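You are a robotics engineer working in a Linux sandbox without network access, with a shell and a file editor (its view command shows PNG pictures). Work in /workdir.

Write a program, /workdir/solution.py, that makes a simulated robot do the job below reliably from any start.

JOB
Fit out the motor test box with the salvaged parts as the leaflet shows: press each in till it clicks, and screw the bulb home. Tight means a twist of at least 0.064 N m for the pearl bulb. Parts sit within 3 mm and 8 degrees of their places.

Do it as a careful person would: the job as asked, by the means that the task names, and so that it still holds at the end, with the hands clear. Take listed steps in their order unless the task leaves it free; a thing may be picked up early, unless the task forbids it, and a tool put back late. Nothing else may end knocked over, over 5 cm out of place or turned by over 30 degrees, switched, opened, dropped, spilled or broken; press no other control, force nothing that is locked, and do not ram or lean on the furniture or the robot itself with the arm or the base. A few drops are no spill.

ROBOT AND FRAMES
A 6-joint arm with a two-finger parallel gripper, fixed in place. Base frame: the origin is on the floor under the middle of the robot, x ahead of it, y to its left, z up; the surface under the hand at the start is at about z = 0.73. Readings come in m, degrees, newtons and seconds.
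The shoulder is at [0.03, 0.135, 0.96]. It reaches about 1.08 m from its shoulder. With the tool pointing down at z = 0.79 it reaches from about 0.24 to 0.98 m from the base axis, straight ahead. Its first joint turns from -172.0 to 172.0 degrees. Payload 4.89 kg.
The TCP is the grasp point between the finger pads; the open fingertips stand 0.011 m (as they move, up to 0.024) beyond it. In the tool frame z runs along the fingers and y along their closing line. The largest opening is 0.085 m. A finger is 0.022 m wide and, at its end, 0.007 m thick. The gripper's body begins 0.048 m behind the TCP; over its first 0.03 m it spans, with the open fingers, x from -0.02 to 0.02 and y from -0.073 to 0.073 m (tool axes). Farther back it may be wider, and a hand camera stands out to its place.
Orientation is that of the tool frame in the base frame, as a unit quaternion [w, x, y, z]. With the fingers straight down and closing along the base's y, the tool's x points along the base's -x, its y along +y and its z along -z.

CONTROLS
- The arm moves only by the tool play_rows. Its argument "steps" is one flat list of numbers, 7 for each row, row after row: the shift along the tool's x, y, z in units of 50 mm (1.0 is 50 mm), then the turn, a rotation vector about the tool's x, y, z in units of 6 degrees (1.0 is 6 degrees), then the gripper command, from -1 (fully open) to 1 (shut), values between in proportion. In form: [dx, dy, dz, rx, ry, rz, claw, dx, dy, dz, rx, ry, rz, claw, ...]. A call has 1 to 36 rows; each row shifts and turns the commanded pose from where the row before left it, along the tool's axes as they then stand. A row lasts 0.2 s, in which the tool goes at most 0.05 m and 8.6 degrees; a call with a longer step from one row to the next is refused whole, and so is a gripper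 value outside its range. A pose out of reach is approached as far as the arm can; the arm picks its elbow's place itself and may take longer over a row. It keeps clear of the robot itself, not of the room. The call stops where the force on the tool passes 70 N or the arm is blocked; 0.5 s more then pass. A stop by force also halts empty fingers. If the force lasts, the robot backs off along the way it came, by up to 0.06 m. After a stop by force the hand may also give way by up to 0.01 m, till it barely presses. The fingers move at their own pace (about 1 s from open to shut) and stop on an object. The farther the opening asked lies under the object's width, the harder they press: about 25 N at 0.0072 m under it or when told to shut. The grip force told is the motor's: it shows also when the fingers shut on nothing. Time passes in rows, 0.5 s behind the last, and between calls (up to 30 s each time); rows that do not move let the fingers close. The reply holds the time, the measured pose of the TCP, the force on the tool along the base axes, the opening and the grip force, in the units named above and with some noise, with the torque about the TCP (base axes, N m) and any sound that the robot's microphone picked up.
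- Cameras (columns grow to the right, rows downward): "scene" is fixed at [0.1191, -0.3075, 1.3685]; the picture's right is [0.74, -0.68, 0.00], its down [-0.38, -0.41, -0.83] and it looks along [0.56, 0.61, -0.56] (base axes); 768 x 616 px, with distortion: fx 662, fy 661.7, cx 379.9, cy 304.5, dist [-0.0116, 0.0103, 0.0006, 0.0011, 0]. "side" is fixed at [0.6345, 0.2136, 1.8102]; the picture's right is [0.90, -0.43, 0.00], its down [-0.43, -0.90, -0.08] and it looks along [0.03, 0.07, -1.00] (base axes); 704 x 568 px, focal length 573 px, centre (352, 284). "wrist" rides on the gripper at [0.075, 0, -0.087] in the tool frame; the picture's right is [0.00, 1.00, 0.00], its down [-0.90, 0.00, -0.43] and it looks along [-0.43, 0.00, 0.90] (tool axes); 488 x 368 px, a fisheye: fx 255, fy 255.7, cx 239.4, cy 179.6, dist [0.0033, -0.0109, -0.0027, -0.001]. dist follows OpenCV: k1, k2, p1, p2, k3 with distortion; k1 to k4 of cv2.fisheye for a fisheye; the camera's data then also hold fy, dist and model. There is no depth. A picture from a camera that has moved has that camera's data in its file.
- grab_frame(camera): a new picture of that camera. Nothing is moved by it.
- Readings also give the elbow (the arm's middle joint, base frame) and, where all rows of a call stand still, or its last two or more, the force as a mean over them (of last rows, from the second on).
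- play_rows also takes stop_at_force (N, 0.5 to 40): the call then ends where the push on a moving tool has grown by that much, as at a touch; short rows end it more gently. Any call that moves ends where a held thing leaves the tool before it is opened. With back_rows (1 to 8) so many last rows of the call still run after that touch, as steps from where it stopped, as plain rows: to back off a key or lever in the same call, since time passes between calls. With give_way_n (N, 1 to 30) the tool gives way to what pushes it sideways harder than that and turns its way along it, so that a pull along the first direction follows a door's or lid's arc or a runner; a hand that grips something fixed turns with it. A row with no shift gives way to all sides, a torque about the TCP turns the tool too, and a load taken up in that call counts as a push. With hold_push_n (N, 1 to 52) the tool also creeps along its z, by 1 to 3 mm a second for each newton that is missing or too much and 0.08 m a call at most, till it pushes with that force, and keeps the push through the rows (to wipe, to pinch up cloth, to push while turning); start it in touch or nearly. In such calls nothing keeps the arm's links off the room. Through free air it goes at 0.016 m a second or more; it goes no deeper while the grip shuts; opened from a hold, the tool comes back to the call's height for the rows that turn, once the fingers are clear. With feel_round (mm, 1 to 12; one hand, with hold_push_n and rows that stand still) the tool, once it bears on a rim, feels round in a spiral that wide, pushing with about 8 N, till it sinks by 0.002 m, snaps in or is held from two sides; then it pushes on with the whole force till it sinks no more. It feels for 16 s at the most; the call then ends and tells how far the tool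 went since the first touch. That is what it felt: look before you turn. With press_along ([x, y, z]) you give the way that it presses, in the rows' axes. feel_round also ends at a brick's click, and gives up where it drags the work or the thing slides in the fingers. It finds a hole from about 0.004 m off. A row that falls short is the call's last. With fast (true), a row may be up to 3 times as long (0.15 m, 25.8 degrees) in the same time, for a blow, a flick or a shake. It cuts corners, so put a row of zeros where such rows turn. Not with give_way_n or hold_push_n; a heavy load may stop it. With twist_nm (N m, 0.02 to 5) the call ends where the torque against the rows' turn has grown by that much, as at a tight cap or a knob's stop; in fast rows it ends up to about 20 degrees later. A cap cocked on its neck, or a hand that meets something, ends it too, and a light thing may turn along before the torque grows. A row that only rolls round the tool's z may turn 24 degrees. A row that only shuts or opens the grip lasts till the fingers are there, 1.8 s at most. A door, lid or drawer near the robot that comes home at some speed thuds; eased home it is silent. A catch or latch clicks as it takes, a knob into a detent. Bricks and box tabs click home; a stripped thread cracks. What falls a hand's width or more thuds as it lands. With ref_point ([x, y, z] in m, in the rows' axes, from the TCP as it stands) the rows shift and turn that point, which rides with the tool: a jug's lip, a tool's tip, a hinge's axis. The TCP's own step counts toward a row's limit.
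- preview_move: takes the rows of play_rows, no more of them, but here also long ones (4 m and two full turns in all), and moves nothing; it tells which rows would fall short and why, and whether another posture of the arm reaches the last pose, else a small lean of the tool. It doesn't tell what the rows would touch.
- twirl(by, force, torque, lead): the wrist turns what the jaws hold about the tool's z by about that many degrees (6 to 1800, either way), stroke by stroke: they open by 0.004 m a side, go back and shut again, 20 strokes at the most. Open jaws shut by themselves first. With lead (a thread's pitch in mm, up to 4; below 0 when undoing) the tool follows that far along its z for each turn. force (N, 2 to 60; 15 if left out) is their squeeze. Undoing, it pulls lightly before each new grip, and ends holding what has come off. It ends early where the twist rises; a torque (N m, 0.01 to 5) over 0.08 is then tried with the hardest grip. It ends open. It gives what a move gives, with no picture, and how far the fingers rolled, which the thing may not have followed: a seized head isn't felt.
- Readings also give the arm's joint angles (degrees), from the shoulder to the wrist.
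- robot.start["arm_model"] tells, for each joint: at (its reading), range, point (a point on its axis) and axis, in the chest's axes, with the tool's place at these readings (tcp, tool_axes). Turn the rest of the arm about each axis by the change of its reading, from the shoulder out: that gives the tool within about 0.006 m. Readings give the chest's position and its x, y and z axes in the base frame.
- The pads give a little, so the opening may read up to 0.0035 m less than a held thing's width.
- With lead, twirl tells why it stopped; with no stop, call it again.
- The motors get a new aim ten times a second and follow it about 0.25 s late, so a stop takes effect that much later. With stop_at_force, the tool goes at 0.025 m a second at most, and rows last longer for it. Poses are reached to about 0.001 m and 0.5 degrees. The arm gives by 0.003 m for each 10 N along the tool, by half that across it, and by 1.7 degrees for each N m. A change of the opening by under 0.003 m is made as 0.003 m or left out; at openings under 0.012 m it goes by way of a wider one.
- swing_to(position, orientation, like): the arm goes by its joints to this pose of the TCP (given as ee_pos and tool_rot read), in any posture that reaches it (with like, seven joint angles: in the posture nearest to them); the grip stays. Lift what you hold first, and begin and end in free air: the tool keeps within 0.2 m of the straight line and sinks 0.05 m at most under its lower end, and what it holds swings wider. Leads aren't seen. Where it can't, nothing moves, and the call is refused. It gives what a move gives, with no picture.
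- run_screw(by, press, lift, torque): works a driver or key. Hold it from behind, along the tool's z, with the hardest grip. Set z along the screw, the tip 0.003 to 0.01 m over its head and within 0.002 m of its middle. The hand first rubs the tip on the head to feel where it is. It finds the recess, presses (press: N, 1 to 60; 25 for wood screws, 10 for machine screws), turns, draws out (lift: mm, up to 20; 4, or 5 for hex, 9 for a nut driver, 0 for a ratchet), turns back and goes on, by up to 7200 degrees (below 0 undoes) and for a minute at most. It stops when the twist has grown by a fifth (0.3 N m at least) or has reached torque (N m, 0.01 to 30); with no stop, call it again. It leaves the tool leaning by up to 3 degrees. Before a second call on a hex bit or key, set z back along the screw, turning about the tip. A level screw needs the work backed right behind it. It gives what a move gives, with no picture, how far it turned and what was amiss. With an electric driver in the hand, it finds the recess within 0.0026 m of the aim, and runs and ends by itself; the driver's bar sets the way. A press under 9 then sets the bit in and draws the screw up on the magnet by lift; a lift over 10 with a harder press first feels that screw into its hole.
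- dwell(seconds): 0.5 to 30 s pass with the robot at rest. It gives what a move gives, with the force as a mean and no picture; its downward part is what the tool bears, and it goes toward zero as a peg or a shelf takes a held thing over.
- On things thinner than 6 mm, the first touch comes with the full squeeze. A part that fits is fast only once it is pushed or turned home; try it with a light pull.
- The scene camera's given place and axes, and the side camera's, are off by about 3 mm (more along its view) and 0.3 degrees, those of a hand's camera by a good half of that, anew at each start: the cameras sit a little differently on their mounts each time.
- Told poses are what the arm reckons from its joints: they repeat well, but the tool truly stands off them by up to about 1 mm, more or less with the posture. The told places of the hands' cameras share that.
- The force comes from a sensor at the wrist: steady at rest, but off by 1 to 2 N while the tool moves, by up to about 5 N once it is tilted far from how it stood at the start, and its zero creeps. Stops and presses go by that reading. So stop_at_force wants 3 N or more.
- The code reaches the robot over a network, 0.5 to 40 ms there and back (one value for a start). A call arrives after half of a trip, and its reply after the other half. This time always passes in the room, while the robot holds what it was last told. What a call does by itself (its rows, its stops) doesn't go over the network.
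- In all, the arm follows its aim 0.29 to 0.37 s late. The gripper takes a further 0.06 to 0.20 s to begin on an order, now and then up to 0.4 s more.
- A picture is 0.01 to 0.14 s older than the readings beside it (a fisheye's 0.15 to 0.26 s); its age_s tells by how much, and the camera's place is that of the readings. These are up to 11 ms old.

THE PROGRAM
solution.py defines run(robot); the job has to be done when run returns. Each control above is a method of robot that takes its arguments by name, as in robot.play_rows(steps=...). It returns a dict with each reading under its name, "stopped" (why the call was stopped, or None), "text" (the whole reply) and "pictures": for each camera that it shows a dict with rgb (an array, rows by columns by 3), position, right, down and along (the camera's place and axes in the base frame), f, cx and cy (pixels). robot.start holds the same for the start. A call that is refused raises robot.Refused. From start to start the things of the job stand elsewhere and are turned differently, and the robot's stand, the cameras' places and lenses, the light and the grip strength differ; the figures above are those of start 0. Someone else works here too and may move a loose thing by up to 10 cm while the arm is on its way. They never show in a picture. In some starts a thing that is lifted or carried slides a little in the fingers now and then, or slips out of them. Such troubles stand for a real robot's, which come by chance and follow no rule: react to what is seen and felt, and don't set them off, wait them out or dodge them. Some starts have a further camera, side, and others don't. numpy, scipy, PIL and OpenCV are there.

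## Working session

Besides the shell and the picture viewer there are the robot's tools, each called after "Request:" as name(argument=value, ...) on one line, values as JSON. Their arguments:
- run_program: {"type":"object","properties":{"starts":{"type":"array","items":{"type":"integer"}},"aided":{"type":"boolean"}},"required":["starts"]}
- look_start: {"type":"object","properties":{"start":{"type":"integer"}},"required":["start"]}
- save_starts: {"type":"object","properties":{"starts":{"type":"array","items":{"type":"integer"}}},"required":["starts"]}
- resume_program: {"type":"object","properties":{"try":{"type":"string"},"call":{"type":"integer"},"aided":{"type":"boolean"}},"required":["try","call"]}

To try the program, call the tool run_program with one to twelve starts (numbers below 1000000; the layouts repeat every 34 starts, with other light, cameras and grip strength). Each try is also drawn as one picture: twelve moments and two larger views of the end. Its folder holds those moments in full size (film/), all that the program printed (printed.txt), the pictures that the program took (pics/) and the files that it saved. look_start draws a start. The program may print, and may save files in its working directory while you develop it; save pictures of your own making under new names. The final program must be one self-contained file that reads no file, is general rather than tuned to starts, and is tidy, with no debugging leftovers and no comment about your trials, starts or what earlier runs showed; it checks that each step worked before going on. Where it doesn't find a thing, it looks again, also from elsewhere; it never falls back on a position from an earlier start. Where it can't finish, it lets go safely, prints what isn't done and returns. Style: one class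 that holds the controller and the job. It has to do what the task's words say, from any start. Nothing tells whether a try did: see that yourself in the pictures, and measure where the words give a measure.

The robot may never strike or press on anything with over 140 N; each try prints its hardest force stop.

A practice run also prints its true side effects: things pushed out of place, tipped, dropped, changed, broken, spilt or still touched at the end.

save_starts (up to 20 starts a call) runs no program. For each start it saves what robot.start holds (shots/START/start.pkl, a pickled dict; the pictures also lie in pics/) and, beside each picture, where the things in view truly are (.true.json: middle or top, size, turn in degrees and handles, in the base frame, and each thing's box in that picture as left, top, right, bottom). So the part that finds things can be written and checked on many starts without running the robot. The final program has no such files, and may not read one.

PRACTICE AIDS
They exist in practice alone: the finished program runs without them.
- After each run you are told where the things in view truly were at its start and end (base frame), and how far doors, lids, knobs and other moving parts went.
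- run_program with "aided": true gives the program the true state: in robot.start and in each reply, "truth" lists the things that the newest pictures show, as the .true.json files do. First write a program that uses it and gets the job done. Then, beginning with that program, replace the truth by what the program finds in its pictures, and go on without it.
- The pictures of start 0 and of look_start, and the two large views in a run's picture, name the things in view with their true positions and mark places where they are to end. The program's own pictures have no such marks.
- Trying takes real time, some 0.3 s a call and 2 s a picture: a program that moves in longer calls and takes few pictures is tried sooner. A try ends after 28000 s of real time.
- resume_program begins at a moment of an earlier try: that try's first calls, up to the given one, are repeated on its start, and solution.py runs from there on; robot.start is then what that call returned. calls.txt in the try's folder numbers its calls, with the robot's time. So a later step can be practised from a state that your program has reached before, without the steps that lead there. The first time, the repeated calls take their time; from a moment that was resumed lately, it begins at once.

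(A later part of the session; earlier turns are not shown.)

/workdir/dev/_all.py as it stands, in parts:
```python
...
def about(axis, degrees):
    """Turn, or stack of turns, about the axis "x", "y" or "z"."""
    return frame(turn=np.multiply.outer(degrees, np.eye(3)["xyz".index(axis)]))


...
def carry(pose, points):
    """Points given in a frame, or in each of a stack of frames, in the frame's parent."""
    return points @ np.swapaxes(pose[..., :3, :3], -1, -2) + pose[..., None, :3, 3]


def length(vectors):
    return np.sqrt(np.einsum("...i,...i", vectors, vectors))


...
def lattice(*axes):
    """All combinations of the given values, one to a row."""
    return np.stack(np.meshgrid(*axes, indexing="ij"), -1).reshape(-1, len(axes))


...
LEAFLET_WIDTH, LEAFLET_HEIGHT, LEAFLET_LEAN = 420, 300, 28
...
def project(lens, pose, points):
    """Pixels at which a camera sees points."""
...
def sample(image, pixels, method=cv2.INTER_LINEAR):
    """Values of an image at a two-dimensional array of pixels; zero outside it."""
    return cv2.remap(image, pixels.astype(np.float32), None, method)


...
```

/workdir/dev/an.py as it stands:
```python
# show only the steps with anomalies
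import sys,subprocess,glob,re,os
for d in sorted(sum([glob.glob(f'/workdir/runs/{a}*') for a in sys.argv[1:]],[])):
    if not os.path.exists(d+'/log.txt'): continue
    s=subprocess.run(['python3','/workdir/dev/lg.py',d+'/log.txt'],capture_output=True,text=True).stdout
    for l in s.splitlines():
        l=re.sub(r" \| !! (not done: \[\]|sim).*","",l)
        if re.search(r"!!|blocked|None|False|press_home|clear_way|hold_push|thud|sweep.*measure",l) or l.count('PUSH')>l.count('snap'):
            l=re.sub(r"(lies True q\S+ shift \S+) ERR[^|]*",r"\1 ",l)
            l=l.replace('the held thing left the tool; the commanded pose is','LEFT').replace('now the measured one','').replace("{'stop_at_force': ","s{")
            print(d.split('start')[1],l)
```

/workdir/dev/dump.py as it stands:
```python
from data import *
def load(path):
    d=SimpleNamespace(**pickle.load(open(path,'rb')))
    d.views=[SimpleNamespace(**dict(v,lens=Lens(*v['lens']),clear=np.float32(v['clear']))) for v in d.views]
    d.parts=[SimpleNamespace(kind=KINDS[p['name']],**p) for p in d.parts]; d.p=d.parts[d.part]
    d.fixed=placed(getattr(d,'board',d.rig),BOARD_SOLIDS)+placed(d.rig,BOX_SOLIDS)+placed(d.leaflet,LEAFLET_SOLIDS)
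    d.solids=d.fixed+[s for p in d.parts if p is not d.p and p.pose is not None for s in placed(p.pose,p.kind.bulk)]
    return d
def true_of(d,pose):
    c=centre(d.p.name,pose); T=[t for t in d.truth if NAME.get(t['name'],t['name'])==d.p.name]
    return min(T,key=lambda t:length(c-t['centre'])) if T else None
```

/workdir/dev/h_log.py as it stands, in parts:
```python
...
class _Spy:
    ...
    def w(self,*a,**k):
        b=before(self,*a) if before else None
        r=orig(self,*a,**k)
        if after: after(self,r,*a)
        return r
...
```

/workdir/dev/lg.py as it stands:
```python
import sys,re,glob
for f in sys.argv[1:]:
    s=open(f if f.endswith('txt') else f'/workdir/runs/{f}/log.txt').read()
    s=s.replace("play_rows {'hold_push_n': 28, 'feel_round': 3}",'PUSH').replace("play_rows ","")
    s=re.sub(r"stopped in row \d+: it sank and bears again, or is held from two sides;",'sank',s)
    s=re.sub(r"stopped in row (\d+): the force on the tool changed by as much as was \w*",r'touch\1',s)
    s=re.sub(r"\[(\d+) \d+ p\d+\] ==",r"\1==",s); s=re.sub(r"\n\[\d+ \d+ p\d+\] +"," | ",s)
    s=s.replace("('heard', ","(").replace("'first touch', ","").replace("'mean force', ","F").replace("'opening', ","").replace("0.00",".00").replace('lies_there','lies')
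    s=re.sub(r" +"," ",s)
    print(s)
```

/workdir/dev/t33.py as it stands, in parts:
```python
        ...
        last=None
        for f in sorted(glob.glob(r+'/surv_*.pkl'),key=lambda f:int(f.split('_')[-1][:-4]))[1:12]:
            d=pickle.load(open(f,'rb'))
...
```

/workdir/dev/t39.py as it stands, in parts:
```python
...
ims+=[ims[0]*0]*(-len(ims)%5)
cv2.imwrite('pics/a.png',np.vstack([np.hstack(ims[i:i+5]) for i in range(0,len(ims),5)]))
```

```bash
cd /workdir; python3 dev/an.py 023 | cut -c1-900; python3 dev/lg.py 023_start22 | tail -4 | cut -c1-1200
```

```text
22 177== pilot light | measure 3 views q0.69 lead 20 at [-130.9 -2.8 12.6] ERR [ 0.2 -0.5 0.1] tilt 0/0 yaw 1 | pick -> socket worth 0.53 width 24 lean 0,0 | lies True q0.53 shift 0.2 | in hand q0.55 shift 0.5 ERR [-0.2 -0.7 -0.4] tilt 0/0 yaw 1 | {'hold_push_n': 8} (F[-2.11, 0.44, 5.49]) (0.0241) | {'hold_push_n': 8} (F[-2.2, 0.02, 7.41]) (0.0241) | {'hold_push_n': 8} (F[-2.05, 0.69, 5.41]) (0.0241) | {'hold_push_n': 8} (F[-1.26, 0.47, 7.31]) (0.0241) | PUSH sank ('snap') ([.0002, 0.0, -.0092]) (F[-1.38, 0.21, 10.58]) (0.0241) | lies True q0.48 shift 0.5 
22 210== yellow capacitor | measure 3 views q0.64 lead inf at [ 80. -214.7 14.2] ERR [ 0.1 -0.8 0.5] tilt 0/0 yaw -0 | pick -> socket worth 1.09 width 26 lean 0,0 | lies True q0.50 shift 0.3 | in hand q0.50 shift 2.0 ERR [ 0.3 -0.5 0.8] tilt 0/0 yaw -0 | {'hold_push_n': 8} (F[-0.44, 1.23, 4.83]) (0.0259) | PUSH sank ('snap') ([.0006, .0003, -.0084]) (F[-1.16, 0.47, 10.14]) (0.0259) | lies True q0.48 shift 0.5 
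22 256== grey capacitor | measure 3 views q0.65 lead 32 at [-196.5 149.2 17.6] ERR [-0.3 -0.3 -0.4] tilt 89/90 yaw -7 | pick -> socket worth 0.32 width 34 lean 45,45 | lies True q0.62 shift 0.2 | in hand q0.59 shift 0.9 ERR [-0. 0.6 0.3] tilt 0/1 yaw -2 | {'hold_push_n': 8} (F[-1.19, -0.79, 5.55]) (0.034) | PUSH sank ('snap') ([.0008, -.0009, -.0099]) (F[-1.39, -1.75, 10.89]) (0.034) | lies True q0.55 shift 0.4 
22 299== bulb | measure 3 views q0.54 lead 35 at [ 61.8 105.3 62.3] ERR [ 0.5 0.3 -0.3] tilt 0/0 yaw -0 | screw_home | twirl {'by': 1440, 'force': 15, 'torque': 0.075, 'lead': 3.6} the twist at the wrist rose to the torque asked for (F[-0.2, 0.55, -0.13]) (0.0648) ('gers rolled', 702.0) | twirl {'by': 1440, 'force': 15, 'torque': 0.12, 'lead': 3.6} the twist at the wrist rose to the torque asked for (F[-0.66, 0.47, 0.01]) (0.0648) ('gers rolled', 1.0) | lies True q0.53 shift 0.4 | !! All parts are home and the bulb is tight.
3 215== pilot light | measure 3 views q0.64 lead 24 at [-185.7 44.2 12.7] ERR [-0. -0.3 -0. ] tilt 90/90 yaw 14 | pick -> socket worth -0.51 width 24 lean 23,68 | lies True q0.58 shift 0.2 | in hand q0.51 shift 0.3 ERR [ 0.2 -0.7 0.3] tilt 0/0 yaw -3 | {'hold_push_n': 8} (F[-0.31, -3.24, 5.88]) (0.0241) | {'hold_push_n': 8} (F[0.12, -2.79, 5.17]) (0.0241) | {'hold_push_n': 8} (F[-0.3, -2.08, 6.42]) (0.0241) | {'hold_push_n': 8} (F[-0.3, -2.65, 6.84]) (0.0241) | PUSH sank ('snap') ([.0005, -.0002, -0.0124]) (F[-0.58, -2.71, 10.74]) (0.0241) | lies True q0.53 shift 0.5 
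3 249== yellow capacitor | measure 3 views q0.61 lead inf at [ 80.3 -215.1 14.3] ERR [-0.1 0.1 0.2] tilt 0/0 yaw 0 | pick -> socket worth 1.09 width 26 lean 0,0 | lies True q0.51 shift 0.3 | in hand q0.52 shift 2.3 ERR [ 0.4 -0.4 0.2] tilt 0/0 yaw 0 | {'hold_push_n': 8} (F[-0.97, -0.22, 4.97]) (0.026) | PUSH sank ('snap') ([-.0002, .0003, -.0081]) (F[-1.58, 0.03, 10.32]) (0.026) | lies True q0.48 shift 0.4 
3 273== grey capacitor | measure 3 views q0.63 lead 12 at [-46.5 250.3 29.6] ERR [-0.4 -0.4 -0.4] tilt 89/90 yaw -1 | pick -> socket worth -0.23 width 34 lean 52,38 | lies True q0.54 shift 0.6 | in hand q0.69 shift 0.7 ERR [-0.2 0. 0.4] tilt 0/0 yaw 1 | {'hold_push_n': 8} (F[-0.7, -2.8, 5.16]) (0.0335) | s{15} touch1 (0.0335) | s{5} touch2 (0.0335) | {'hold_push_n': 8} (F[-2.66, -2.12, 6.54]) (0.0335) | {'hold_push_n': 8} (F[-2.87, 0.14, 6.44]) (0.0335) | {'hold_push_n': 8} (F[-0.5, -0.31, 4.43]) (0.0335) | PUSH sank ('snap') ([.0003, -.0006, -.0095]) (F[-1.35, -1.14, 10.45]) (0.0335) | lies True q0.54 shift 0.8 
3 325== bulb | measure 3 views q0.53 lead 26 at [ 61.7 105.5 62.1] ERR [ 0.4 0.4 -0.4] tilt 0/0 yaw 0 | screw_home | twirl {'by': 1440, 'force': 15, 'torque': 0.075, 'lead': 3.6} the twist at the wrist rose to the torque asked for (F[0.43, -0.24, 0.78]) (0.0647) ('gers rolled', 701.0) | twirl {'by': 1440, 'force': 15, 'torque': 0.12, 'lead': 3.6} the twist at the wrist rose to the torque asked for (F[-0.26, -0.74, 0.77]) (0.0647) ('gers rolled', 1.0) | lies True q0.53 shift 0.7 | !! All parts are home and the bulb is tight.
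32 168== fuse | measure 3 views q0.65 lead 100 at [-226.1 84.6 13.4] ERR [ 0.9 0.3 -0.8] tilt 98/98 yaw 2 | pick -> socket worth -0.98 width 36 lean 68,30 | lies True q0.45 shift 0.1 | in hand q0.53 shift 1.8 ERR [ 0.7 -1.1 0. ] tilt 0/2 yaw 0 | PUSH sank ([.0006, .0032, -0.0209]) (F[-1.28, 0.27, 6.74]) (0.0359) | in hand q0.44 shift 5.8 ERR [ 0.4 -7.9 11.4] tilt 4/60 yaw -0 ERR [ 0.4 -6.8 5.7] tilt 4/60 yaw -0
32 277== pilot light | measure 3 views q0.64 lead 17 at [-189.9 223.9 0.1] ERR [ 0.5 -0. -0.4] tilt 0/0 yaw -0 | pick -> socket worth 0.53 width 24 lean 0,0 | lies True q0.52 shift 0.2 | in hand q0.53 shift 0.2 ERR [-0.1 -0.7 0.4] tilt 0/0 yaw -10 | {'hold_push_n': 8} (F[-0.93, -0.12, 6.96]) (0.0237) | PUSH sank ([.0017, .0009, -.001]) (F[0.69, -0.29, 8.43]) (0.0237) | in hand q0.49 shift 3.4 ERR [-0.1 0. 1. ] tilt 1/5 yaw -8 ERR [ 1.1 -0. -2.2] tilt 2/5 yaw -8 | {'hold_push_n': 8} (F[-0.48, -0.68, 7.46]) (0.0237) | {'hold_push_n': 8} (F[1.94, -0.5, 7.3]) (0.0237) | {'hold_push_n': 8} (F[0.36, 0.14, 5.66]) (0.0237) | {'hold_push_n': 8} (F[0.88, -0.13, 7.18]) (0.0237) | PUSH sank ('snap') ([-.0007, 0.0, -0.0107]) (F[0.17, 0.28, 10.95]) (0.0237) | lies True q0.52 shift 0.3 
32 318== yellow capacitor | measure 6 views q0.59 lead 10 at [ 127. -194.6 11.4] ERR [ 1.2 -0.3 0.2] tilt 0/0 yaw 2 | pick -> socket worth 1.11 width 26 lean 0,0 | lies True q0.54 shift 0.3 | in hand q0.48 shift 1.6 ERR [ 0.7 -0.5 -0.3] tilt 0/0 yaw 2 | {'hold_push_n': 8} (F[-0.94, -0.51, 4.89]) (0.0259) | PUSH sank ('snap') ([.0004, .0001, -0.01]) (F[-0.21, -1.82, 8.7]) (0.0259) | lies True q0.47 shift 0.3 
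32 366== grey capacitor | measure 3 views q0.67 lead 36 at [-197.8 148.4 17.3] ERR [ 0.2 -0.2 -0.6] tilt 90/90 yaw 0 | pick -> socket worth 0.30 width 34 lean 45,45 | lies True q0.61 shift 0.2 | in hand q0.60 shift 1.0 ERR [ 1.3 -1. -1. ] tilt 0/0 yaw 1 | {'hold_push_n': 8} (F[-3.67, -0.3, 4.32]) (0.0337) | PUSH sank ('snap') ([.0004, .0009, -0.0103]) (F[-1.97, -0.5, 7.99]) (0.0337) | lies True q0.38 shift 0.3 
32 409== bulb | measure 3 views q0.54 lead 12 at [ 62.4 105.3 62. ] ERR [ 0.7 -0.4 -1.1] tilt 0/0 yaw 0 | screw_home | twirl {'by': 1440, 'force': 15, 'torque': 0.075, 'lead': 3.6} the twist at the wrist rose to the torque asked for (F[0.88, -0.06, 0.48]) (0.0659) ('gers rolled', 715.0) | twirl {'by': 1440, 'force': 15, 'torque': 0.12, 'lead': 3.6} the twist at the wrist rose to the torque asked for (F[1.21, 0.73, 0.7]) (0.0644) ('gers rolled', 0.0) | lies True q0.51 shift 0.6 | !! All parts are home and the bulb is tight.
34 211== black relay | measure 3 views q0.57 lead 100 at [-207.3 198.7 14.4] ERR [ 0.8 0.3 -0.6] tilt 90/90 yaw 51 | pick -> socket worth 0.23 width 29 lean 45,45 | lies True q0.62 shift 0.2 | in hand q0.36 shift 6.2 ERR [-0.1 -5.1 -0.1] tilt 0/1 yaw 0 ERR [-0. -0.9 -4.6] tilt 1/1 yaw 0 | s{5} touch2 (0.0288) | PUSH sank ('snap') ([.0006, .0019, -0.0126]) (F[-3.83, 0.3, 11.75]) (0.0288) | lies False q0.16 shift 0.6 ERR [ 0.5 0.8 -0.2] tilt 0/2 yaw 0
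34 233== black relay | box True [ 0.2 0.1 -0.3] -.00 | measure 3 views q0.61 lead 100 at [ -5.1 -54.3 48.9] ERR [ 0.4 -0. 0.2] tilt 0/2 yaw 0 | press_home | {'hold_push_n': 28} (F[-5.68, -3.67, 23.65]) (0.0) | lies True q0.55 shift 0.2 
34 255== pilot light | measure 3 views q0.60 lead 9 at [-118.6 241. 16.5] ERR [-0.3 0.3 0. ] tilt 63/63 yaw 1 | pick -> socket worth -0.04 width 24 lean 48,15 | lies True q0.53 shift 0.3 | in hand q0.52 shift 1.7 ERR [ 0.5 0.1 -1.4] tilt 0/1 yaw 11 | {'hold_push_n': 8} (F[-0.74, 1.47, 7.32]) (0.0235) | {'hold_push_n': 8} (F[-2.47, 0.39, 7.22]) (0.0235) | PUSH sank ([0.0129, .0009, -0.0142]) (F[-0.87, 0.37, 11.5]) (0.0235) | in hand q0.33 shift 4.5 ERR [ 1.9 -0.1 3. ] tilt 8/50 yaw 2 ERR [-1.1 0.2 -0.3] tilt 9/50 yaw 2
34 282== pilot light | box True [ 0.2 0.1 -0.2] 0.03 | measure 3 views None | missing after survey [] | measure 5 views q0.58 lead 9 at [ 136.8 -121.3 0.7] ERR [ 0.9 -0.5 -0.1] tilt 28/29 yaw 4 | pick -> socket worth 0.14 width 24 lean 21,23 | lies True q0.50 shift 0.1 | in hand q0.51 shift 0.7 ERR [-0.1 -0.1 0.4] tilt 0/1 yaw 7 | {'hold_push_n': 8} (F[-2.23, 0.13, 6.35]) (0.0235) | {'hold_push_n': 8} (F[-2.48, 0.23, 5.96]) (0.0235) | {'hold_push_n': 8} (F[-2.16, -0.02, 6.72]) (0.0235) | PUSH sank ('snap') ([.0004, .0002, -0.0125]) (F[-2.08, 0.79, 12.07]) (0.0235) | lies True q0.54 shift 0.5 
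34 354== yellow capacitor | measure 3 views q0.63 lead 18 at [-201.5 204.5 13.2] ERR [ 0. -0.4 -0.3] tilt 90/90 yaw -1 | pick -> socket worth -0.05 width 26 lean 37,52 | lies True q0.54 shift 0.2 | in hand q0.37 shift 2.0 ERR [0.7 0.8 0.2] tilt 0/0 yaw 0 | {'hold_push_n': 8} (F[0.47, -0.24, 4.0]) (0.0255) | {'hold_push_n': 8} (F[-1.81, 0.26, 6.54]) (0.0255) | {'hold_push_n': 8} (F[0.32, 0.69, 4.38]) (0.0255) | {'hold_push_n': 8} (F[-0.98, 1.22, 6.43]) (0.0255) | PUSH sank ('snap') ([.0004, -.0011, -.0094]) (F[-0.06, -0.18, 8.11]) (0.0255) | lies True q0.45 shift 0.4 
34 389== grey capacitor | measure 4 views q0.57 lead 9 at [ 34.6 303.9 12.1] ERR [ 0.7 -0.2 -0.1] tilt 0/0 yaw -1 | pick -> socket worth 1.11 width 34 lean 0,0 | lies True q0.43 shift 0.4 | in hand q0.42 shift 0.6 ERR [ 0.1 0.3 -0.2] tilt 0/0 yaw -0 | {'hold_push_n': 8} (F[-0.81, -0.03, 4.46]) (0.0339) | PUSH sank ('snap') ([.0001, -.0001, -.0082]) (F[-1.25, 0.16, 9.68]) (0.0339) | lies True q0.37 shift 0.4 
34 436== bulb | measure 3 views q0.47 lead 28 at [ 62.5 105.3 61.8] ERR [-0.2 -0.6 -0.6] tilt 0/0 yaw 11 | screw_home | twirl {'by': 1440, 'force': 15, 'torque': 0.075, 'lead': 3.6} the twist at the wrist rose to the torque asked for (F[-0.45, 0.76, 0.18]) (0.0647) ('gers rolled', 709.0) | twirl {'by': 1440, 'force': 15, 'torque': 0.12, 'lead': 3.6} the twist at the wrist rose to the torque asked for (F[-0.56, 0.32, -0.27]) (0.0647) ('gers rolled', 7.0) | lies True q0.39 shift 0.5 | !! All parts are home and the bulb is tight.
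35 46== jumper link | measure 3 views q0.63 lead 100 at [160. 304.9 7. ] ERR [-0.6 -0.6 -1.6] tilt 89/90 yaw 0 | pick -> table worth -0.96 width 32 lean 1,0 | lies True q0.56 shift 0.2 | {} stopped in row 13: LEFT ('thud') (0.0) | !! jumper link: it slipped out of the fingers
35 63== jumper link | sweep | missing after survey [] | measure 3 views q0.69 lead 100 at [ 4.3 348.1 7.6] ERR [-1.3 -0. -1.4] tilt 91/90 yaw 0 | pick -> socket worth -0.70 width 32 lean 46,45 | lies True q0.67 shift 0.3 | in hand q0.58 shift 1.1 ERR [-1.2 0.3 0.1] tilt 0/2 yaw -0 | PUSH sank ('snap') ([-.0002, .0008, -.0016]) (F[5.42, 0.96, 8.83]) (0.0319) | lies True q0.54 shift 0.3 
35 189== fuse | measure 3 views q0.71 lead 100 at [ 24.5 -342.7 41.6] ERR [-0.5 0.8 -1.5] tilt 179/180 yaw -0 | pick -> table worth -0.52 width 20 lean 37,40 | lies True q0.46 shift 0.4 | {} stopped in row 8: LEFT ('thud') (0.0) | !! fuse: it slipped out of the fingers
35 205== fuse | sweep | missing after survey [] | measure 3 views None | missing after survey [] | measure 3 views q0.67 lead 100 at [ 36.6 -252.9 26. ] ERR [-0.9 0.1 -1.3] tilt 98/98 yaw -1 | pick -> table worth -1.35 width 44 lean 1,0 | lies True q0.60 shift 0.3 | s{4} touch12 (0.0439)
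35 323== pilot light | measure 3 views q0.64 lead 12 at [-199. 180.4 0.6] ERR [-0.9 -0.5 -0.8] tilt 0/2 yaw 3 | pick -> socket worth 0.53 width 24 lean 0,0 | lies True q0.44 shift 0.3 | in hand q0.47 shift 0.2 ERR [-0.9 0.2 -1. ] tilt 0/2 yaw 4 | {'hold_push_n': 8} (F[-0.25, -0.35, 7.2]) (0.024) | {'hold_push_n': 8} (F[-0.58, -0.21, 5.05]) (0.024) | {'hold_push_n': 8} (F[-0.48, -0.4, 6.99]) (0.024) | PUSH sank ('snap') ([-.0006, -.0005, -0.0108]) (F[-2.19, -0.04, 9.98]) (0.024) | lies True q0.51 shift 0.1 
35 354== yellow capacitor | measure 3 views q0.66 lead inf at [ 79.5 -215.9 14.2] ERR [-0.5 0.8 -0.4] tilt 0/0 yaw -2 | pick -> socket worth 1.09 width 26 lean 0,0 | lies True q0.51 shift 0.3 | in hand q0.49 shift 1.7 ERR [-0.6 -0.4 -0.5] tilt 0/1 yaw -9 | {'hold_push_n': 8} (F[-0.73, 1.4, 6.6]) (0.0256) | {'hold_push_n': 8} (F[-2.17, 0.1, 6.71]) (0.0256) | {'hold_push_n': 8} (F[-1.29, -0.01, 4.95]) (0.0256) | PUSH sank ('snap') ([-.0003, -.0001, -.008]) (F[-1.58, 0.61, 9.89]) (0.0256) | lies True q0.46 shift 0.2 
35 384== grey capacitor | measure 5 views q0.65 lead 6 at [-53. 338.7 0.4] ERR [-0.9 -0.7 -0.6] tilt 0/0 yaw 3 | pick -> socket worth 1.11 width 34 lean 0,0 | lies True q0.58 shift 0.3 | in hand q0.58 shift 0.8 ERR [-0.6 -0.5 -0.6] tilt 0/0 yaw 2 | {'hold_push_n': 8} (F[-2.02, 0.11, 6.5]) (0.034) | {'hold_push_n': 8} (F[-1.58, -0.4, 4.87]) (0.034) | {'hold_push_n': 8} (F[-1.14, 0.14, 4.53]) (0.034) | PUSH sank ('snap') ([-.0002, .0001, -.0083]) (F[-1.6, 0.6, 9.71]) (0.034) | lies True q0.50 shift 0.2 
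35 437== bulb | measure 3 views q0.56 lead 38 at [ 61.5 105.2 62.4] ERR [-0.4 -0.3 -1.4] tilt 0/0 yaw -0 | screw_home | twirl {'by': 1440, 'force': 15, 'torque': 0.075, 'lead': 3.6} the twist at the wrist rose to the torque asked for (F[-0.73, 0.16, -0.28]) (0.0655) ('gers rolled', 710.0) | twirl {'by': 1440, 'force': 15, 'torque': 0.12, 'lead': 3.6} the twist at the wrist rose to the torque asked for (F[-0.68, 0.3, -0.02]) (0.0648) ('gers rolled', 8.0) | lies True q0.48 shift 0.6 | !! All parts are home and the bulb is tight.
45 230== pilot light | measure 3 views q0.61 lead 47 at [-288.6 -38.4 12.2] ERR [0.6 0.4 0.1] tilt 90/90 yaw 1 | pick -> socket worth -0.57 width 24 lean 22,68 | lies True q0.39 shift 0.5 | in hand q0.45 shift 1.8 ERR [ 0.1 -0.5 0.1] tilt 0/0 yaw 0 | {'hold_push_n': 8} (F[-1.36, 2.0, 4.46]) (0.0236) | {'hold_push_n': 8} (F[-0.9, 1.58, 6.79]) (0.0236) | {'hold_push_n': 8} (F[-1.91, 2.76, 6.59]) (0.0236) | {'hold_push_n': 8} (F[-1.44, 1.42, 6.49]) (0.0236) | PUSH sank ('snap') ([0.0, -.0008, -0.014]) (F[-1.0, 1.21, 13.37]) (0.0236) | lies True q0.49 shift 0.4 
45 264== yellow capacitor | measure 4 views q0.63 lead 10 at [ 117.1 -220.1 11.9] ERR [ 0.6 -0.4 0.5] tilt 0/0 yaw -2 | pick -> socket worth 1.11 width 26 lean 0,0 | lies True q0.49 shift 0.4 | in hand q0.52 shift 2.5 ERR [ 0.9 -1.6 0.6] tilt 0/0 yaw -1 | {'hold_push_n': 8} (F[-2.71, 1.07, 5.47]) (0.026) | PUSH sank ('snap') ([0.0, 0.0, -.0095]) (F[-1.65, 0.68, 10.2]) (0.026) | lies True q0.48 shift 0.3 
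45 309== grey capacitor | measure 3 views q0.58 lead 31 at [-200.1 152.2 17.6] ERR [ 0.7 -0.9 -0.3] tilt 90/90 yaw 0 | pick -> socket worth -0.14 width 34 lean 47,45 | lies True q0.57 shift 0.8 | in hand q0.53 shift 1.2 ERR [1. 0.1 0.1] tilt 0/0 yaw 0 | {'hold_push_n': 8} (F[-2.46, 0.47, 4.41]) (0.034) | PUSH sank ('snap') ([-.0007, -.0008, -.0097]) (F[-1.81, 0.77, 9.25]) (0.034) | lies True q0.55 shift 0.3 
45 353== bulb | measure 3 views q0.53 lead 30 at [ 61.2 105.4 62. ] ERR [ 0.9 -0.8 -0.4] tilt 0/0 yaw -0 | screw_home | twirl {'by': 1440, 'force': 15, 'torque': 0.075, 'lead': 3.6} the twist at the wrist rose to the torque asked for (F[0.25, 0.32, -0.2]) (0.0643) ('gers rolled', 692.0) | twirl {'by': 1440, 'force': 15, 'torque': 0.12, 'lead': 3.6} the twist at the wrist rose to the torque asked for (F[0.43, 0.6, -0.47]) (0.0643) ('gers rolled', 1.0) | lies True q0.51 shift 0.5 | !! All parts are home and the bulb is tight.
< truncated 206 characters > 0.5 ERR [-0.4 0.9 -1.4] tilt 0/0 yaw 3 | {'hold_push_n': 8} (F[-2.03, -0.03, 7.17]) (0.0237) | {'hold_push_n': 8} (F[-2.11, -0.78, 7.14]) (0.0237) | PUSH sank ('snap') ([.0001, -.0006, -0.0118]) (F[-2.1, -0.5, 10.1]) (0.0237) | lies True q0.56 shift 0.1 
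47 262== yellow capacitor | measure 6 views q0.61 lead 6 at [130. -30. 11.4] ERR [-0.1 -0.1 0.2] tilt 0/0 yaw 1 | pick -> socket worth 1.11 width 26 lean 0,0 | lies True q0.51 shift 0.2 | in hand q0.53 shift 1.2 ERR [-0.2 0. -0.3] tilt 0/0 yaw 1 | {'hold_push_n': 8} (F[-0.97, -0.79, 4.66]) (0.0256) | PUSH sank ('snap') ([.0004, .0002, -.0084]) (F[-0.91, -0.35, 10.03]) (0.0256) | lies True q0.47 shift 0.3 
47 292== grey capacitor | measure 4 views q0.64 lead 17 at [100.2 335.9 -0.3] ERR [ 0.1 0.1 -0.1] tilt 0/0 yaw 1 | pick -> socket worth 1.01 width 34 lean 23,23 | lies True q0.45 shift 0.3 | {} stopped in row 3: LEFT (0.0) | !! grey capacitor: it slipped out of the fingers
47 310== grey capacitor | sweep | missing after survey [] | measure 3 views q0.63 lead 55 at [101.2 344.8 16.9] ERR [ 0.2 0.3 -0.2] tilt 90/90 yaw 0 | pick -> table worth -0.56 width 34 lean 37,40 | lies True q0.54 shift 0.3 | s{4} touch12 (0.0335)
47 354== grey capacitor | measure 3 views q0.66 lead 6 at [-200. 152.1 17.5] ERR [-0.6 -0.3 -0.8] tilt 90/90 yaw -0 | pick -> socket worth -0.12 width 34 lean 47,45 | lies True q0.56 shift 0.3 | in hand q0.60 shift 1.5 ERR [ 0.9 0.9 -0.4] tilt 0/0 yaw 1 | {'hold_push_n': 8} (F[-0.22, -0.31, 4.52]) (0.0341) | PUSH sank ('snap') ([-.0006, -.0007, -0.0111]) (F[-0.63, 0.75, 10.19]) (0.0341) | lies True q0.47 shift 0.3 
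47 398== bulb | measure 3 views q0.51 lead 35 at [ 62.3 105.4 62. ] ERR [-0.2 -0.4 -1.2] tilt 0/0 yaw 3 | screw_home | twirl {'by': 1440, 'force': 15, 'torque': 0.075, 'lead': 3.6} the twist at the wrist rose to the torque asked for (F[0.06, -0.05, 0.32]) (0.0657) ('gers rolled', 692.0) | twirl {'by': 1440, 'force': 15, 'torque': 0.12, 'lead': 3.6} the twist at the wrist rose to the torque asked for (F[-0.25, -0.05, 0.32]) (0.0644) ('gers rolled', 1.0) | lies True q0.55 shift 0.4 | !! All parts are home and the bulb is tight.
55 213== pilot light | measure 4 views q0.65 lead 14 at [-128.9 332.1 -0.1] ERR [ 0.8 -0.7 0.1] tilt 0/0 yaw 7 | pick -> socket worth 0.47 width 24 lean 0,0 | lies True q0.50 shift 0.2 | in hand q0.52 shift 0.0 ERR [ 0.2 -0.7 0.2] tilt 0/1 yaw 7 | {'hold_push_n': 8} (F[-1.77, 0.11, 7.14]) (0.0242) | PUSH sank ('snap') ([-.001, .0006, -0.0123]) (F[-1.51, 0.54, 9.39]) (0.0242) | lies True q0.57 shift 0.1 
55 258== yellow capacitor | measure 3 views q0.66 lead 13 at [-196.7 138.5 13.1] ERR [ 0.3 -0.7 -0.2] tilt 90/90 yaw -0 | pick -> socket worth -0.01 width 26 lean 45,45 | lies True q0.58 shift 0.6 | in hand q0.43 shift 1.0 ERR [ 0.6 -0.9 0.3] tilt 0/0 yaw 2 | {'hold_push_n': 8} (F[-0.45, 0.4, 5.77]) (0.0261) | {'hold_push_n': 8} (F[-0.33, 0.39, 4.89]) (0.0261) | PUSH sank ('snap') ([-.0002, -.0005, -.0094]) (F[-1.49, 0.51, 10.6]) (0.0261) | lies True q0.37 shift 0.3 
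55 306== grey capacitor | measure 3 views q0.67 lead 100 at [-192.2 144.6 17.3] ERR [-0.4 -0. -0.2] tilt 90/90 yaw 1 | pick -> socket worth 0.29 width 34 lean 46,45 | lies True q0.64 shift 0.6 | in hand q0.58 shift 1.7 ERR [0.7 0.3 0.7] tilt 0/0 yaw 0 | {'hold_push_n': 8} (F[-2.98, 0.51, 5.05]) (0.0339) | {'hold_push_n': 8} (F[-4.07, 0.03, 5.9]) (0.0339) | {'hold_push_n': 8} (F[-2.41, -0.28, 5.31]) (0.0339) | PUSH sank ('snap') ([.0002, -.0007, -.0097]) (F[-2.6, 0.83, 9.07]) (0.0339) | lies True q0.52 shift 0.5 
55 356== bulb | measure 3 views q0.54 lead 9 at [ 62.7 105.2 61.7] ERR [-0.1 -1.1 -0.5] tilt 0/0 yaw -1 | screw_home | twirl {'by': 1440, 'force': 15, 'torque': 0.075, 'lead': 3.6} the twist at the wrist rose to the torque asked for (F[-0.3, -0.09, 0.82]) (0.0632) ('gers rolled', 713.0) | twirl {'by': 1440, 'force': 15, 'torque': 0.12, 'lead': 3.6} the twist at the wrist rose to the torque asked for (F[-0.14, -0.15, 0.66]) (0.0644) ('gers rolled', 1.0) | lies True q0.49 shift 0.5 | !! All parts are home and the bulb is tight.
58 28== jumper link | measure 3 views q0.65 lead 100 at [ 16.2 293.3 19.1] ERR [ 0.2 -0.1 -0.9] tilt 91/90 yaw 0 | pick -> table worth -0.96 width 32 lean 6,7 | lies True q0.54 shift 0.2 | {} stopped in row 25: LEFT ('thud') (F[1.3, 0.08, -1.15]) (0.0) | !! jumper link: it slipped out of the fingers
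58 43== jumper link | sweep | missing after survey [] | measure 3 views q0.68 lead 100 at [-218.5 84.8 7.2] ERR [ 0.2 0.1 -1. ] tilt 91/90 yaw -0 | pick -> socket worth -0.57 width 32 lean 61,30 | lies True q0.49 shift 0.6 | in hand q0.60 shift 1.0 ERR [ 0.2 -0.3 0.2] tilt 0/1 yaw -0 | PUSH sank ('snap') ([-.0009, -.0007, -.0019]) (F[-1.53, -0.4, 8.07]) (0.032) | lies True q0.60 shift 0.2 
58 244== pilot light | measure 3 views q0.64 lead 8 at [-131.6 164. 12.3] ERR [-0.1 0.2 -0.4] tilt 0/0 yaw 0 | pick -> socket worth 0.53 width 24 lean 0,0 | lies True q0.53 shift 0.4 | in hand q0.51 shift 0.7 ERR [ 0.4 -0.1 -1.1] tilt 0/0 yaw -1 | {'hold_push_n': 8} (F[-1.12, -0.33, 5.28]) (0.0236) | {'hold_push_n': 8} (F[-1.62, -0.44, 7.18]) (0.0236) | {'hold_push_n': 8} (F[-1.39, -0.29, 5.59]) (0.0236) | {'hold_push_n': 8} (F[-1.75, -0.4, 7.47]) (0.0236) | PUSH sank ('snap') ([.0003, -.0007, -0.0141]) (F[-1.64, -0.55, 10.94]) (0.0236) | lies True q0.53 shift 0.2 
58 296== yellow capacitor | measure 3 views q0.60 lead 25 at [-199.9 141.7 13. ] ERR [0. 1.1 0.1] tilt 91/90 yaw 1 | pick -> socket worth 0.07 width 26 lean 46,45 | lies True q0.55 shift 0.7 | in hand q0.48 shift 1.9 ERR [ 0.3 -0.3 0.4] tilt 0/2 yaw -8 | {'hold_push_n': 8} (F[-1.31, -1.77, 6.42]) (0.026) | {'hold_push_n': 8} (F[-1.74, 0.33, 6.51]) (0.0256) | PUSH sank ('snap') ([-.0011, -.0003, -0.0123]) (F[-0.21, -0.68, 9.08]) (0.0256) | lies True q0.41 shift 0.3 
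58 324== grey capacitor | measure 5 views q0.58 lead 13 at [-45.9 264.7 12.3] ERR [ 0.2 0.5 -0.4] tilt 0/0 yaw 8 | pick -> socket worth 1.11 width 34 lean 0,0 | lies True q0.46 shift 0.3 | in hand q0.55 shift 1.1 ERR [ 0.5 -0.2 -0. ] tilt 0/0 yaw 8 | {'hold_push_n': 8} (F[-1.28, -0.2, 6.6]) (0.0336) | {'hold_push_n': 8} (F[-1.35, -0.58, 6.34]) (0.0336) | {'hold_push_n': 8} (F[0.0, -0.1, 4.7]) (0.0336) | PUSH sank ('snap') ([.0001, .0002, -.0094]) (F[-0.51, -0.43, 9.52]) (0.0336) | lies True q0.45 shift 0.3 
58 377== bulb | measure 3 views q0.51 lead 32 at [ 61.9 105.2 62. ] ERR [ 0.4 -0.1 -0.9] tilt 0/0 yaw -1 | screw_home | twirl {'by': 1440, 'force': 15, 'torque': 0.075, 'lead': 3.6} the twist at the wrist rose to the torque asked for (F[0.63, -0.9, 0.3]) (0.064) ('gers rolled', 692.0) | twirl {'by': 1440, 'force': 15, 'torque': 0.12, 'lead': 3.6} the twist at the wrist rose to the torque asked for (F[0.5, -0.67, -0.12]) (0.0644) ('gers rolled', 1.0) | lies True q0.43 shift 0.5 | !! All parts are home and the bulb is tight.
59 215== pilot light | measure 3 views q0.67 lead 19 at [-129.1 153. 12.8] ERR [-0.1 0.7 -0.4] tilt 0/0 yaw -1 | pick -> socket worth 0.53 width 24 lean 0,0 | lies True q0.56 shift 0.2 | in hand q0.55 shift 1.8 ERR [ 1. 0.1 -0.7] tilt 0/0 yaw -1 | {'hold_push_n': 8} (F[-1.8, -0.67, 7.41]) (0.024) | PUSH sank ('snap') ([-.0002, .0002, -0.0146]) (F[-1.28, -0.31, 11.43]) (0.024) | lies True q0.49 shift 0.2 
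59 256== yellow capacitor | measure 3 views q0.59 lead 31 at [-205.2 390.8 13.6] ERR [-0.9 -0. -0.3] tilt 90/90 yaw -0 | pick -> socket worth 0.05 width 26 lean 45,45 | lies True q0.57 shift 0.4 | in hand q0.53 shift 0.7 ERR [-0.3 0.5 -0.1] tilt 0/0 yaw -1 | {'hold_push_n': 8} (F[-1.91, -1.43, 4.56]) (0.0256) | {'hold_push_n': 8} (F[-2.86, -1.23, 6.07]) (0.0256) | PUSH sank ('snap') ([.0001, -.0013, -0.0138]) (F[-2.81, -1.75, 11.15]) (0.0256) | lies True q0.40 shift 0.5 
59 285== grey capacitor | measure 6 views q0.64 lead 18 at [146.1 330. 0.3] ERR [ 0.1 -0. 0. ] tilt 0/0 yaw -1 | pick -> socket worth 1.11 width 34 lean 0,0 | lies True q0.54 shift 0.3 | in hand q0.56 shift 1.0 ERR [ 0.2 -0.1 -0.1] tilt 0/1 yaw -0 | {'hold_push_n': 8} (F[-1.25, -0.64, 5.06]) (0.034) | PUSH sank ('snap') ([0.0, .0003, -.0097]) (F[-0.99, -1.47, 9.94]) (0.034) | lies True q0.47 shift 0.2 
59 335== bulb | measure 3 views q0.59 lead 29 at [ 61.8 105.3 62.3] ERR [-0. 0.6 -0.7] tilt 0/0 yaw 7 | screw_home | twirl {'by': 1440, 'force': 15, 'torque': 0.075, 'lead': 3.6} the twist at the wrist rose to the torque asked for (F[-0.45, -0.45, -0.53]) (0.0652) ('gers rolled', 716.0) | twirl {'by': 1440, 'force': 15, 'torque': 0.12, 'lead': 3.6} the twist at the wrist rose to the torque asked for (F[-0.11, -0.65, -0.21]) (0.0636) ('gers rolled', 1.0) | lies True q0.51 shift 0.2 | !! All parts are home and the bulb is tight.
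60 26== jumper link | measure 3 views q0.50 lead 87 at [-44. 339.3 7.1] ERR [-0.1 -0.8 -1. ] tilt 91/90 yaw -1 | clear_way | measure 3 views q0.64 lead 100 at [-43.7 339.2 7.4] ERR [-0.7 -0.6 -1. ] tilt 92/90 yaw 0 | measure 3 views q0.63 lead 58 at [-43.4 208. 26.6] ERR [-0.2 -0.9 -0.9] tilt 90/90 yaw -0 | pick -> table worth -0.23 width 29 lean 0,0 | lies True q0.52 shift 0.1 | s{4} touch12 (0.0287)
60 54== jumper link | measure 0 views None | sweep | missing after survey [] | measure 3 views q0.72 lead 100 at [ -99.3 -297.2 12.3] ERR [-0.3 -0.2 -0.5] tilt 0/0 yaw -0 | pick -> socket worth 1.01 width 13 lean 0,0 | lies True q0.64 shift 0.6 | in hand q0.50 shift 0.5 ERR [-1. -0.1 -0.9] tilt 0/0 yaw 0 | PUSH sank ('snap') ([-.0003, -.0009, -.001]) (F[-0.13, 0.69, 7.51]) (0.0128) | lies True q0.60 shift 0.5 
60 273== pilot light | measure 3 views q0.64 lead 44 at [-229.3 265.9 12.4] ERR [-0.4 -0.5 -0.7] tilt 90/90 yaw 0 | pick -> socket worth -0.27 width 24 lean 60,30 | lies True q0.53 shift 0.7 | in hand q0.60 shift 2.3 ERR [-0.3 0.5 0.4] tilt 0/1 yaw -2 | {'hold_push_n': 8} (F[-1.76, -2.02, 7.08]) (0.0235) | PUSH sank ('snap') ([-.0005, -.0009, -0.0118]) (F[-0.99, -0.91, 6.76]) (0.0235) | lies True q0.56 shift 0.5 
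60 299== yellow capacitor | measure 3 views q0.57 lead 8 at [144.7 1.8 0.8] ERR [-0.1 0.3 -0.3] tilt 30/31 yaw 6 | pick -> socket worth 0.74 width 26 lean 2,30 | lies True q0.41 shift 0.4 | in hand q0.50 shift 1.5 ERR [ 0.6 0.5 -0.5] tilt 0/2 yaw 6 | {'hold_push_n': 8} (F[-0.51, -0.38, 6.59]) (0.0255) | {'hold_push_n': 8} (F[0.02, -0.67, 4.81]) (0.0255) | {'hold_push_n': 28} ('snap') (F[-2.9, -1.41, 22.75]) (0.0255) | lies True q0.52 shift 0.6 
60 324== grey capacitor | measure 5 views q0.60 lead 17 at [125. 270.9 12.3] ERR [-0.6 -0.3 -0.4] tilt 0/0 yaw 1 | pick -> socket worth 1.11 width 34 lean 0,0 | lies True q0.52 shift 0.3 | in hand q0.54 shift 0.8 ERR [-0.8 -0.5 -0.8] tilt 0/0 yaw 1 | {'hold_push_n': 8} (F[-0.49, -0.46, 4.64]) (0.0339) | PUSH sank ('snap') ([.0004, .0001, -.0088]) (F[-0.94, 0.5, 10.02]) (0.0339) | lies True q0.47 shift 0.4 
60 373== bulb | measure 3 views q0.53 lead 33 at [ 61.7 105. 62.4] ERR [-0.4 -0.5 -1.3] tilt 0/0 yaw -14 | screw_home | twirl {'by': 1440, 'force': 15, 'torque': 0.075, 'lead': 3.6} the twist at the wrist rose to the torque asked for (F[0.57, -0.11, -0.52]) (0.0647) ('gers rolled', 710.0) | twirl {'by': 1440, 'force': 15, 'torque': 0.12, 'lead': 3.6} the twist at the wrist rose to the torque asked for (F[0.89, -0.29, -0.38]) (0.0655) ('gers rolled', 0.0) | lies True q0.45 shift 0.6 | !! All parts are home and the bulb is tight.
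67 216== pilot light | measure 3 views q0.64 lead 14 at [-131.8 145. 12.7] ERR [-0.1 -0.4 -0.4] tilt 0/0 yaw 2 | pick -> socket worth 0.53 width 24 lean 0,0 | lies True q0.52 shift 0.7 | in hand q0.40 shift 0.8 ERR [ 0.1 -0.5 -0.9] tilt 0/1 yaw 2 | {'hold_push_n': 8} (F[-1.93, 1.29, 6.54]) (0.0237) | {'hold_push_n': 8} (F[-1.79, 1.28, 7.39]) (0.0237) | {'hold_push_n': 8} (F[-1.33, 0.78, 5.11]) (0.0237) | PUSH sank ('snap') ([.0002, .0002, -.0079]) (F[-0.36, 0.59, 10.27]) (0.0237) | lies True q0.56 shift 0.2 
67 247== yellow capacitor | measure 6 views q0.60 lead 9 at [ 136.4 -171.2 1.1] ERR [0. 0.3 0.5] tilt 39/39 yaw -1 | pick -> socket worth 0.86 width 26 lean 1,38 | lies True q0.53 shift 0.2 | in hand q0.52 shift 0.1 ERR [0.3 0.1 0.3] tilt 0/0 yaw -0 | {'hold_push_n': 8} (F[-0.7, -1.05, 4.4]) (0.026) | PUSH sank ('snap') ([.0002, -.0003, -.0082]) (F[-1.03, 0.19, 8.57]) (0.026) | lies True q0.49 shift 0.7 
67 296== grey capacitor | measure 3 views q0.62 lead 73 at [-197. -390. 17.2] ERR [0.3 0.9 0.2] tilt 90/90 yaw 1 | pick -> socket worth 0.28 width 34 lean 45,45 | lies True q0.55 shift 0.8 | !! grey capacitor: the fingers met something
67 308== grey capacitor | measure 3 views q0.59 lead 32 at [-196.7 -389.5 17.3] ERR [-0.1 0.2 -0.1] tilt 90/90 yaw -3 | pick -> socket worth 0.33 width 34 lean 45,45 | lies True q0.56 shift 0.7 | in hand q0.46 shift 3.6 ERR [-0.3 -0.2 -0. ] tilt 0/0 yaw -1 ERR [-0.3 3.1 1.6] tilt 0/0 yaw -1 | {'hold_push_n': 8} (F[-2.96, -0.27, 6.57]) (0.0341) | PUSH sank ('snap') ([-.0001, -.0024, -0.0126]) (F[-1.3, 0.06, 8.29]) (0.0341) | lies True q0.45 shift 0.4 
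67 352== bulb | measure 3 views q0.51 lead 19 at [ 62. 104.9 61.9] ERR [ 0.1 -0.4 -0.3] tilt 0/0 yaw 0 | screw_home | twirl {'by': 1440, 'force': 15, 'torque': 0.075, 'lead': 3.6} the twist at the wrist rose to the torque asked for (F[0.17, 0.53, -0.77]) (0.0647) ('gers rolled', 702.0) | twirl {'by': 1440, 'force': 15, 'torque': 0.12, 'lead': 3.6} the twist at the wrist rose to the torque asked for (F[0.55, 0.21, -0.19]) (0.0647) ('gers rolled', 1.0) | lies True q0.45 shift 0.4 | !! All parts are home and the bulb is tight.
256== grey capacitor | measure 3 views q0.65 lead 32 at [-196.5 149.2 17.6] ERR [-0.3 -0.3 -0.4] tilt 89/90 yaw -7 | pick -> socket worth 0.32 width 34 lean 45,45 | lies True q0.62 shift 0.2 ERR [-0.3 -0.3 -0.4] tilt 89/90 yaw -7 | in hand q0.59 shift 0.9 ERR [-0. 0.6 0.3] tilt 0/1 yaw -2 | {'hold_push_n': 8} (F[-1.19, -0.79, 5.55]) (0.034) | PUSH sank ('snap') ([.0008, -.0009, -.0099]) (F[-1.39, -1.75, 10.89]) (0.034) | lies True q0.55 shift 0.4 ERR [ 0.2 -0.5 0.7] tilt 0/0 yaw -1
280== bulb | measure 3 views q0.60 lead inf at [ 80.1 215. 12.7] ERR [ 0.3 -0.5 0.2] tilt 0/0 yaw -0 | pick -> socket worth 0.19 width 45 lean 7,7 | lies True q0.53 shift 0.2 ERR [ 0.3 -0.5 0.2] tilt 0/0 yaw -0 | in hand q0.50 shift 2.4 ERR [ 0.3 -0.2 0.1] tilt 0/0 yaw -0 | {'stop_at_force': 4} touch8 (0.0448)
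299== bulb | measure 3 views q0.54 lead 35 at [ 61.8 105.3 62.3] ERR [ 0.5 0.3 -0.3] tilt 0/0 yaw -0 | screw_home | twirl {'by': 1440, 'force': 15, 'torque': 0.075, 'lead': 3.6} the twist at the wrist rose to the torque asked for (F[-0.2, 0.55, -0.13]) (0.0648) ('gers rolled', 702.0) | twirl {'by': 1440, 'force': 15, 'torque': 0.12, 'lead': 3.6} the twist at the wrist rose to the torque asked for (F[-0.66, 0.47, 0.01]) (0.0648) ('gers rolled', 1.0) | lies True q0.53 shift 0.4 ERR [0.3 0.5 0.4] tilt 0/0 yaw 2 | !! All parts are home and the bulb is tight. | !! sim 722 real 883 cpu 86 mem 313
```

```bash
cd /workdir && export OMP_NUM_THREADS=1 OPENBLAS_NUM_THREADS=1 && cat > dev/t40.py <<'E'
from dump import *
tot=0;W=0
for r in sorted(glob.glob('runs/023_*')):
    d=load(sorted(glob.glob(r+'/surv_*.pkl'))[0])
    P=carry(d.leaflet@about('y',LEAFLET_LEAN),lattice([0],np.linspace(.21,-.21,1260),np.linspace(.3,0,900))).reshape(1260,900,3).swapaxes(0,1)
    for v in d.views:
        px=np.ascontiguousarray(project(v.lens,v.pose,P)); w=sample(v.clear,px)/length(P-v.pose[:3,3])**10
        tot=tot+sample(v.rgb,px,cv2.INTER_CUBIC)*w[...,None]; W=W+w
    if len(sys.argv)>1: break
cv2.imwrite('pics/a.png',(tot/(W[...,None]+1e-9))[...,::-1].astype(np.uint8))
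E
python3 dev/t40.py 1; ls pics | head -50
```

```text
a.png
b.png
```

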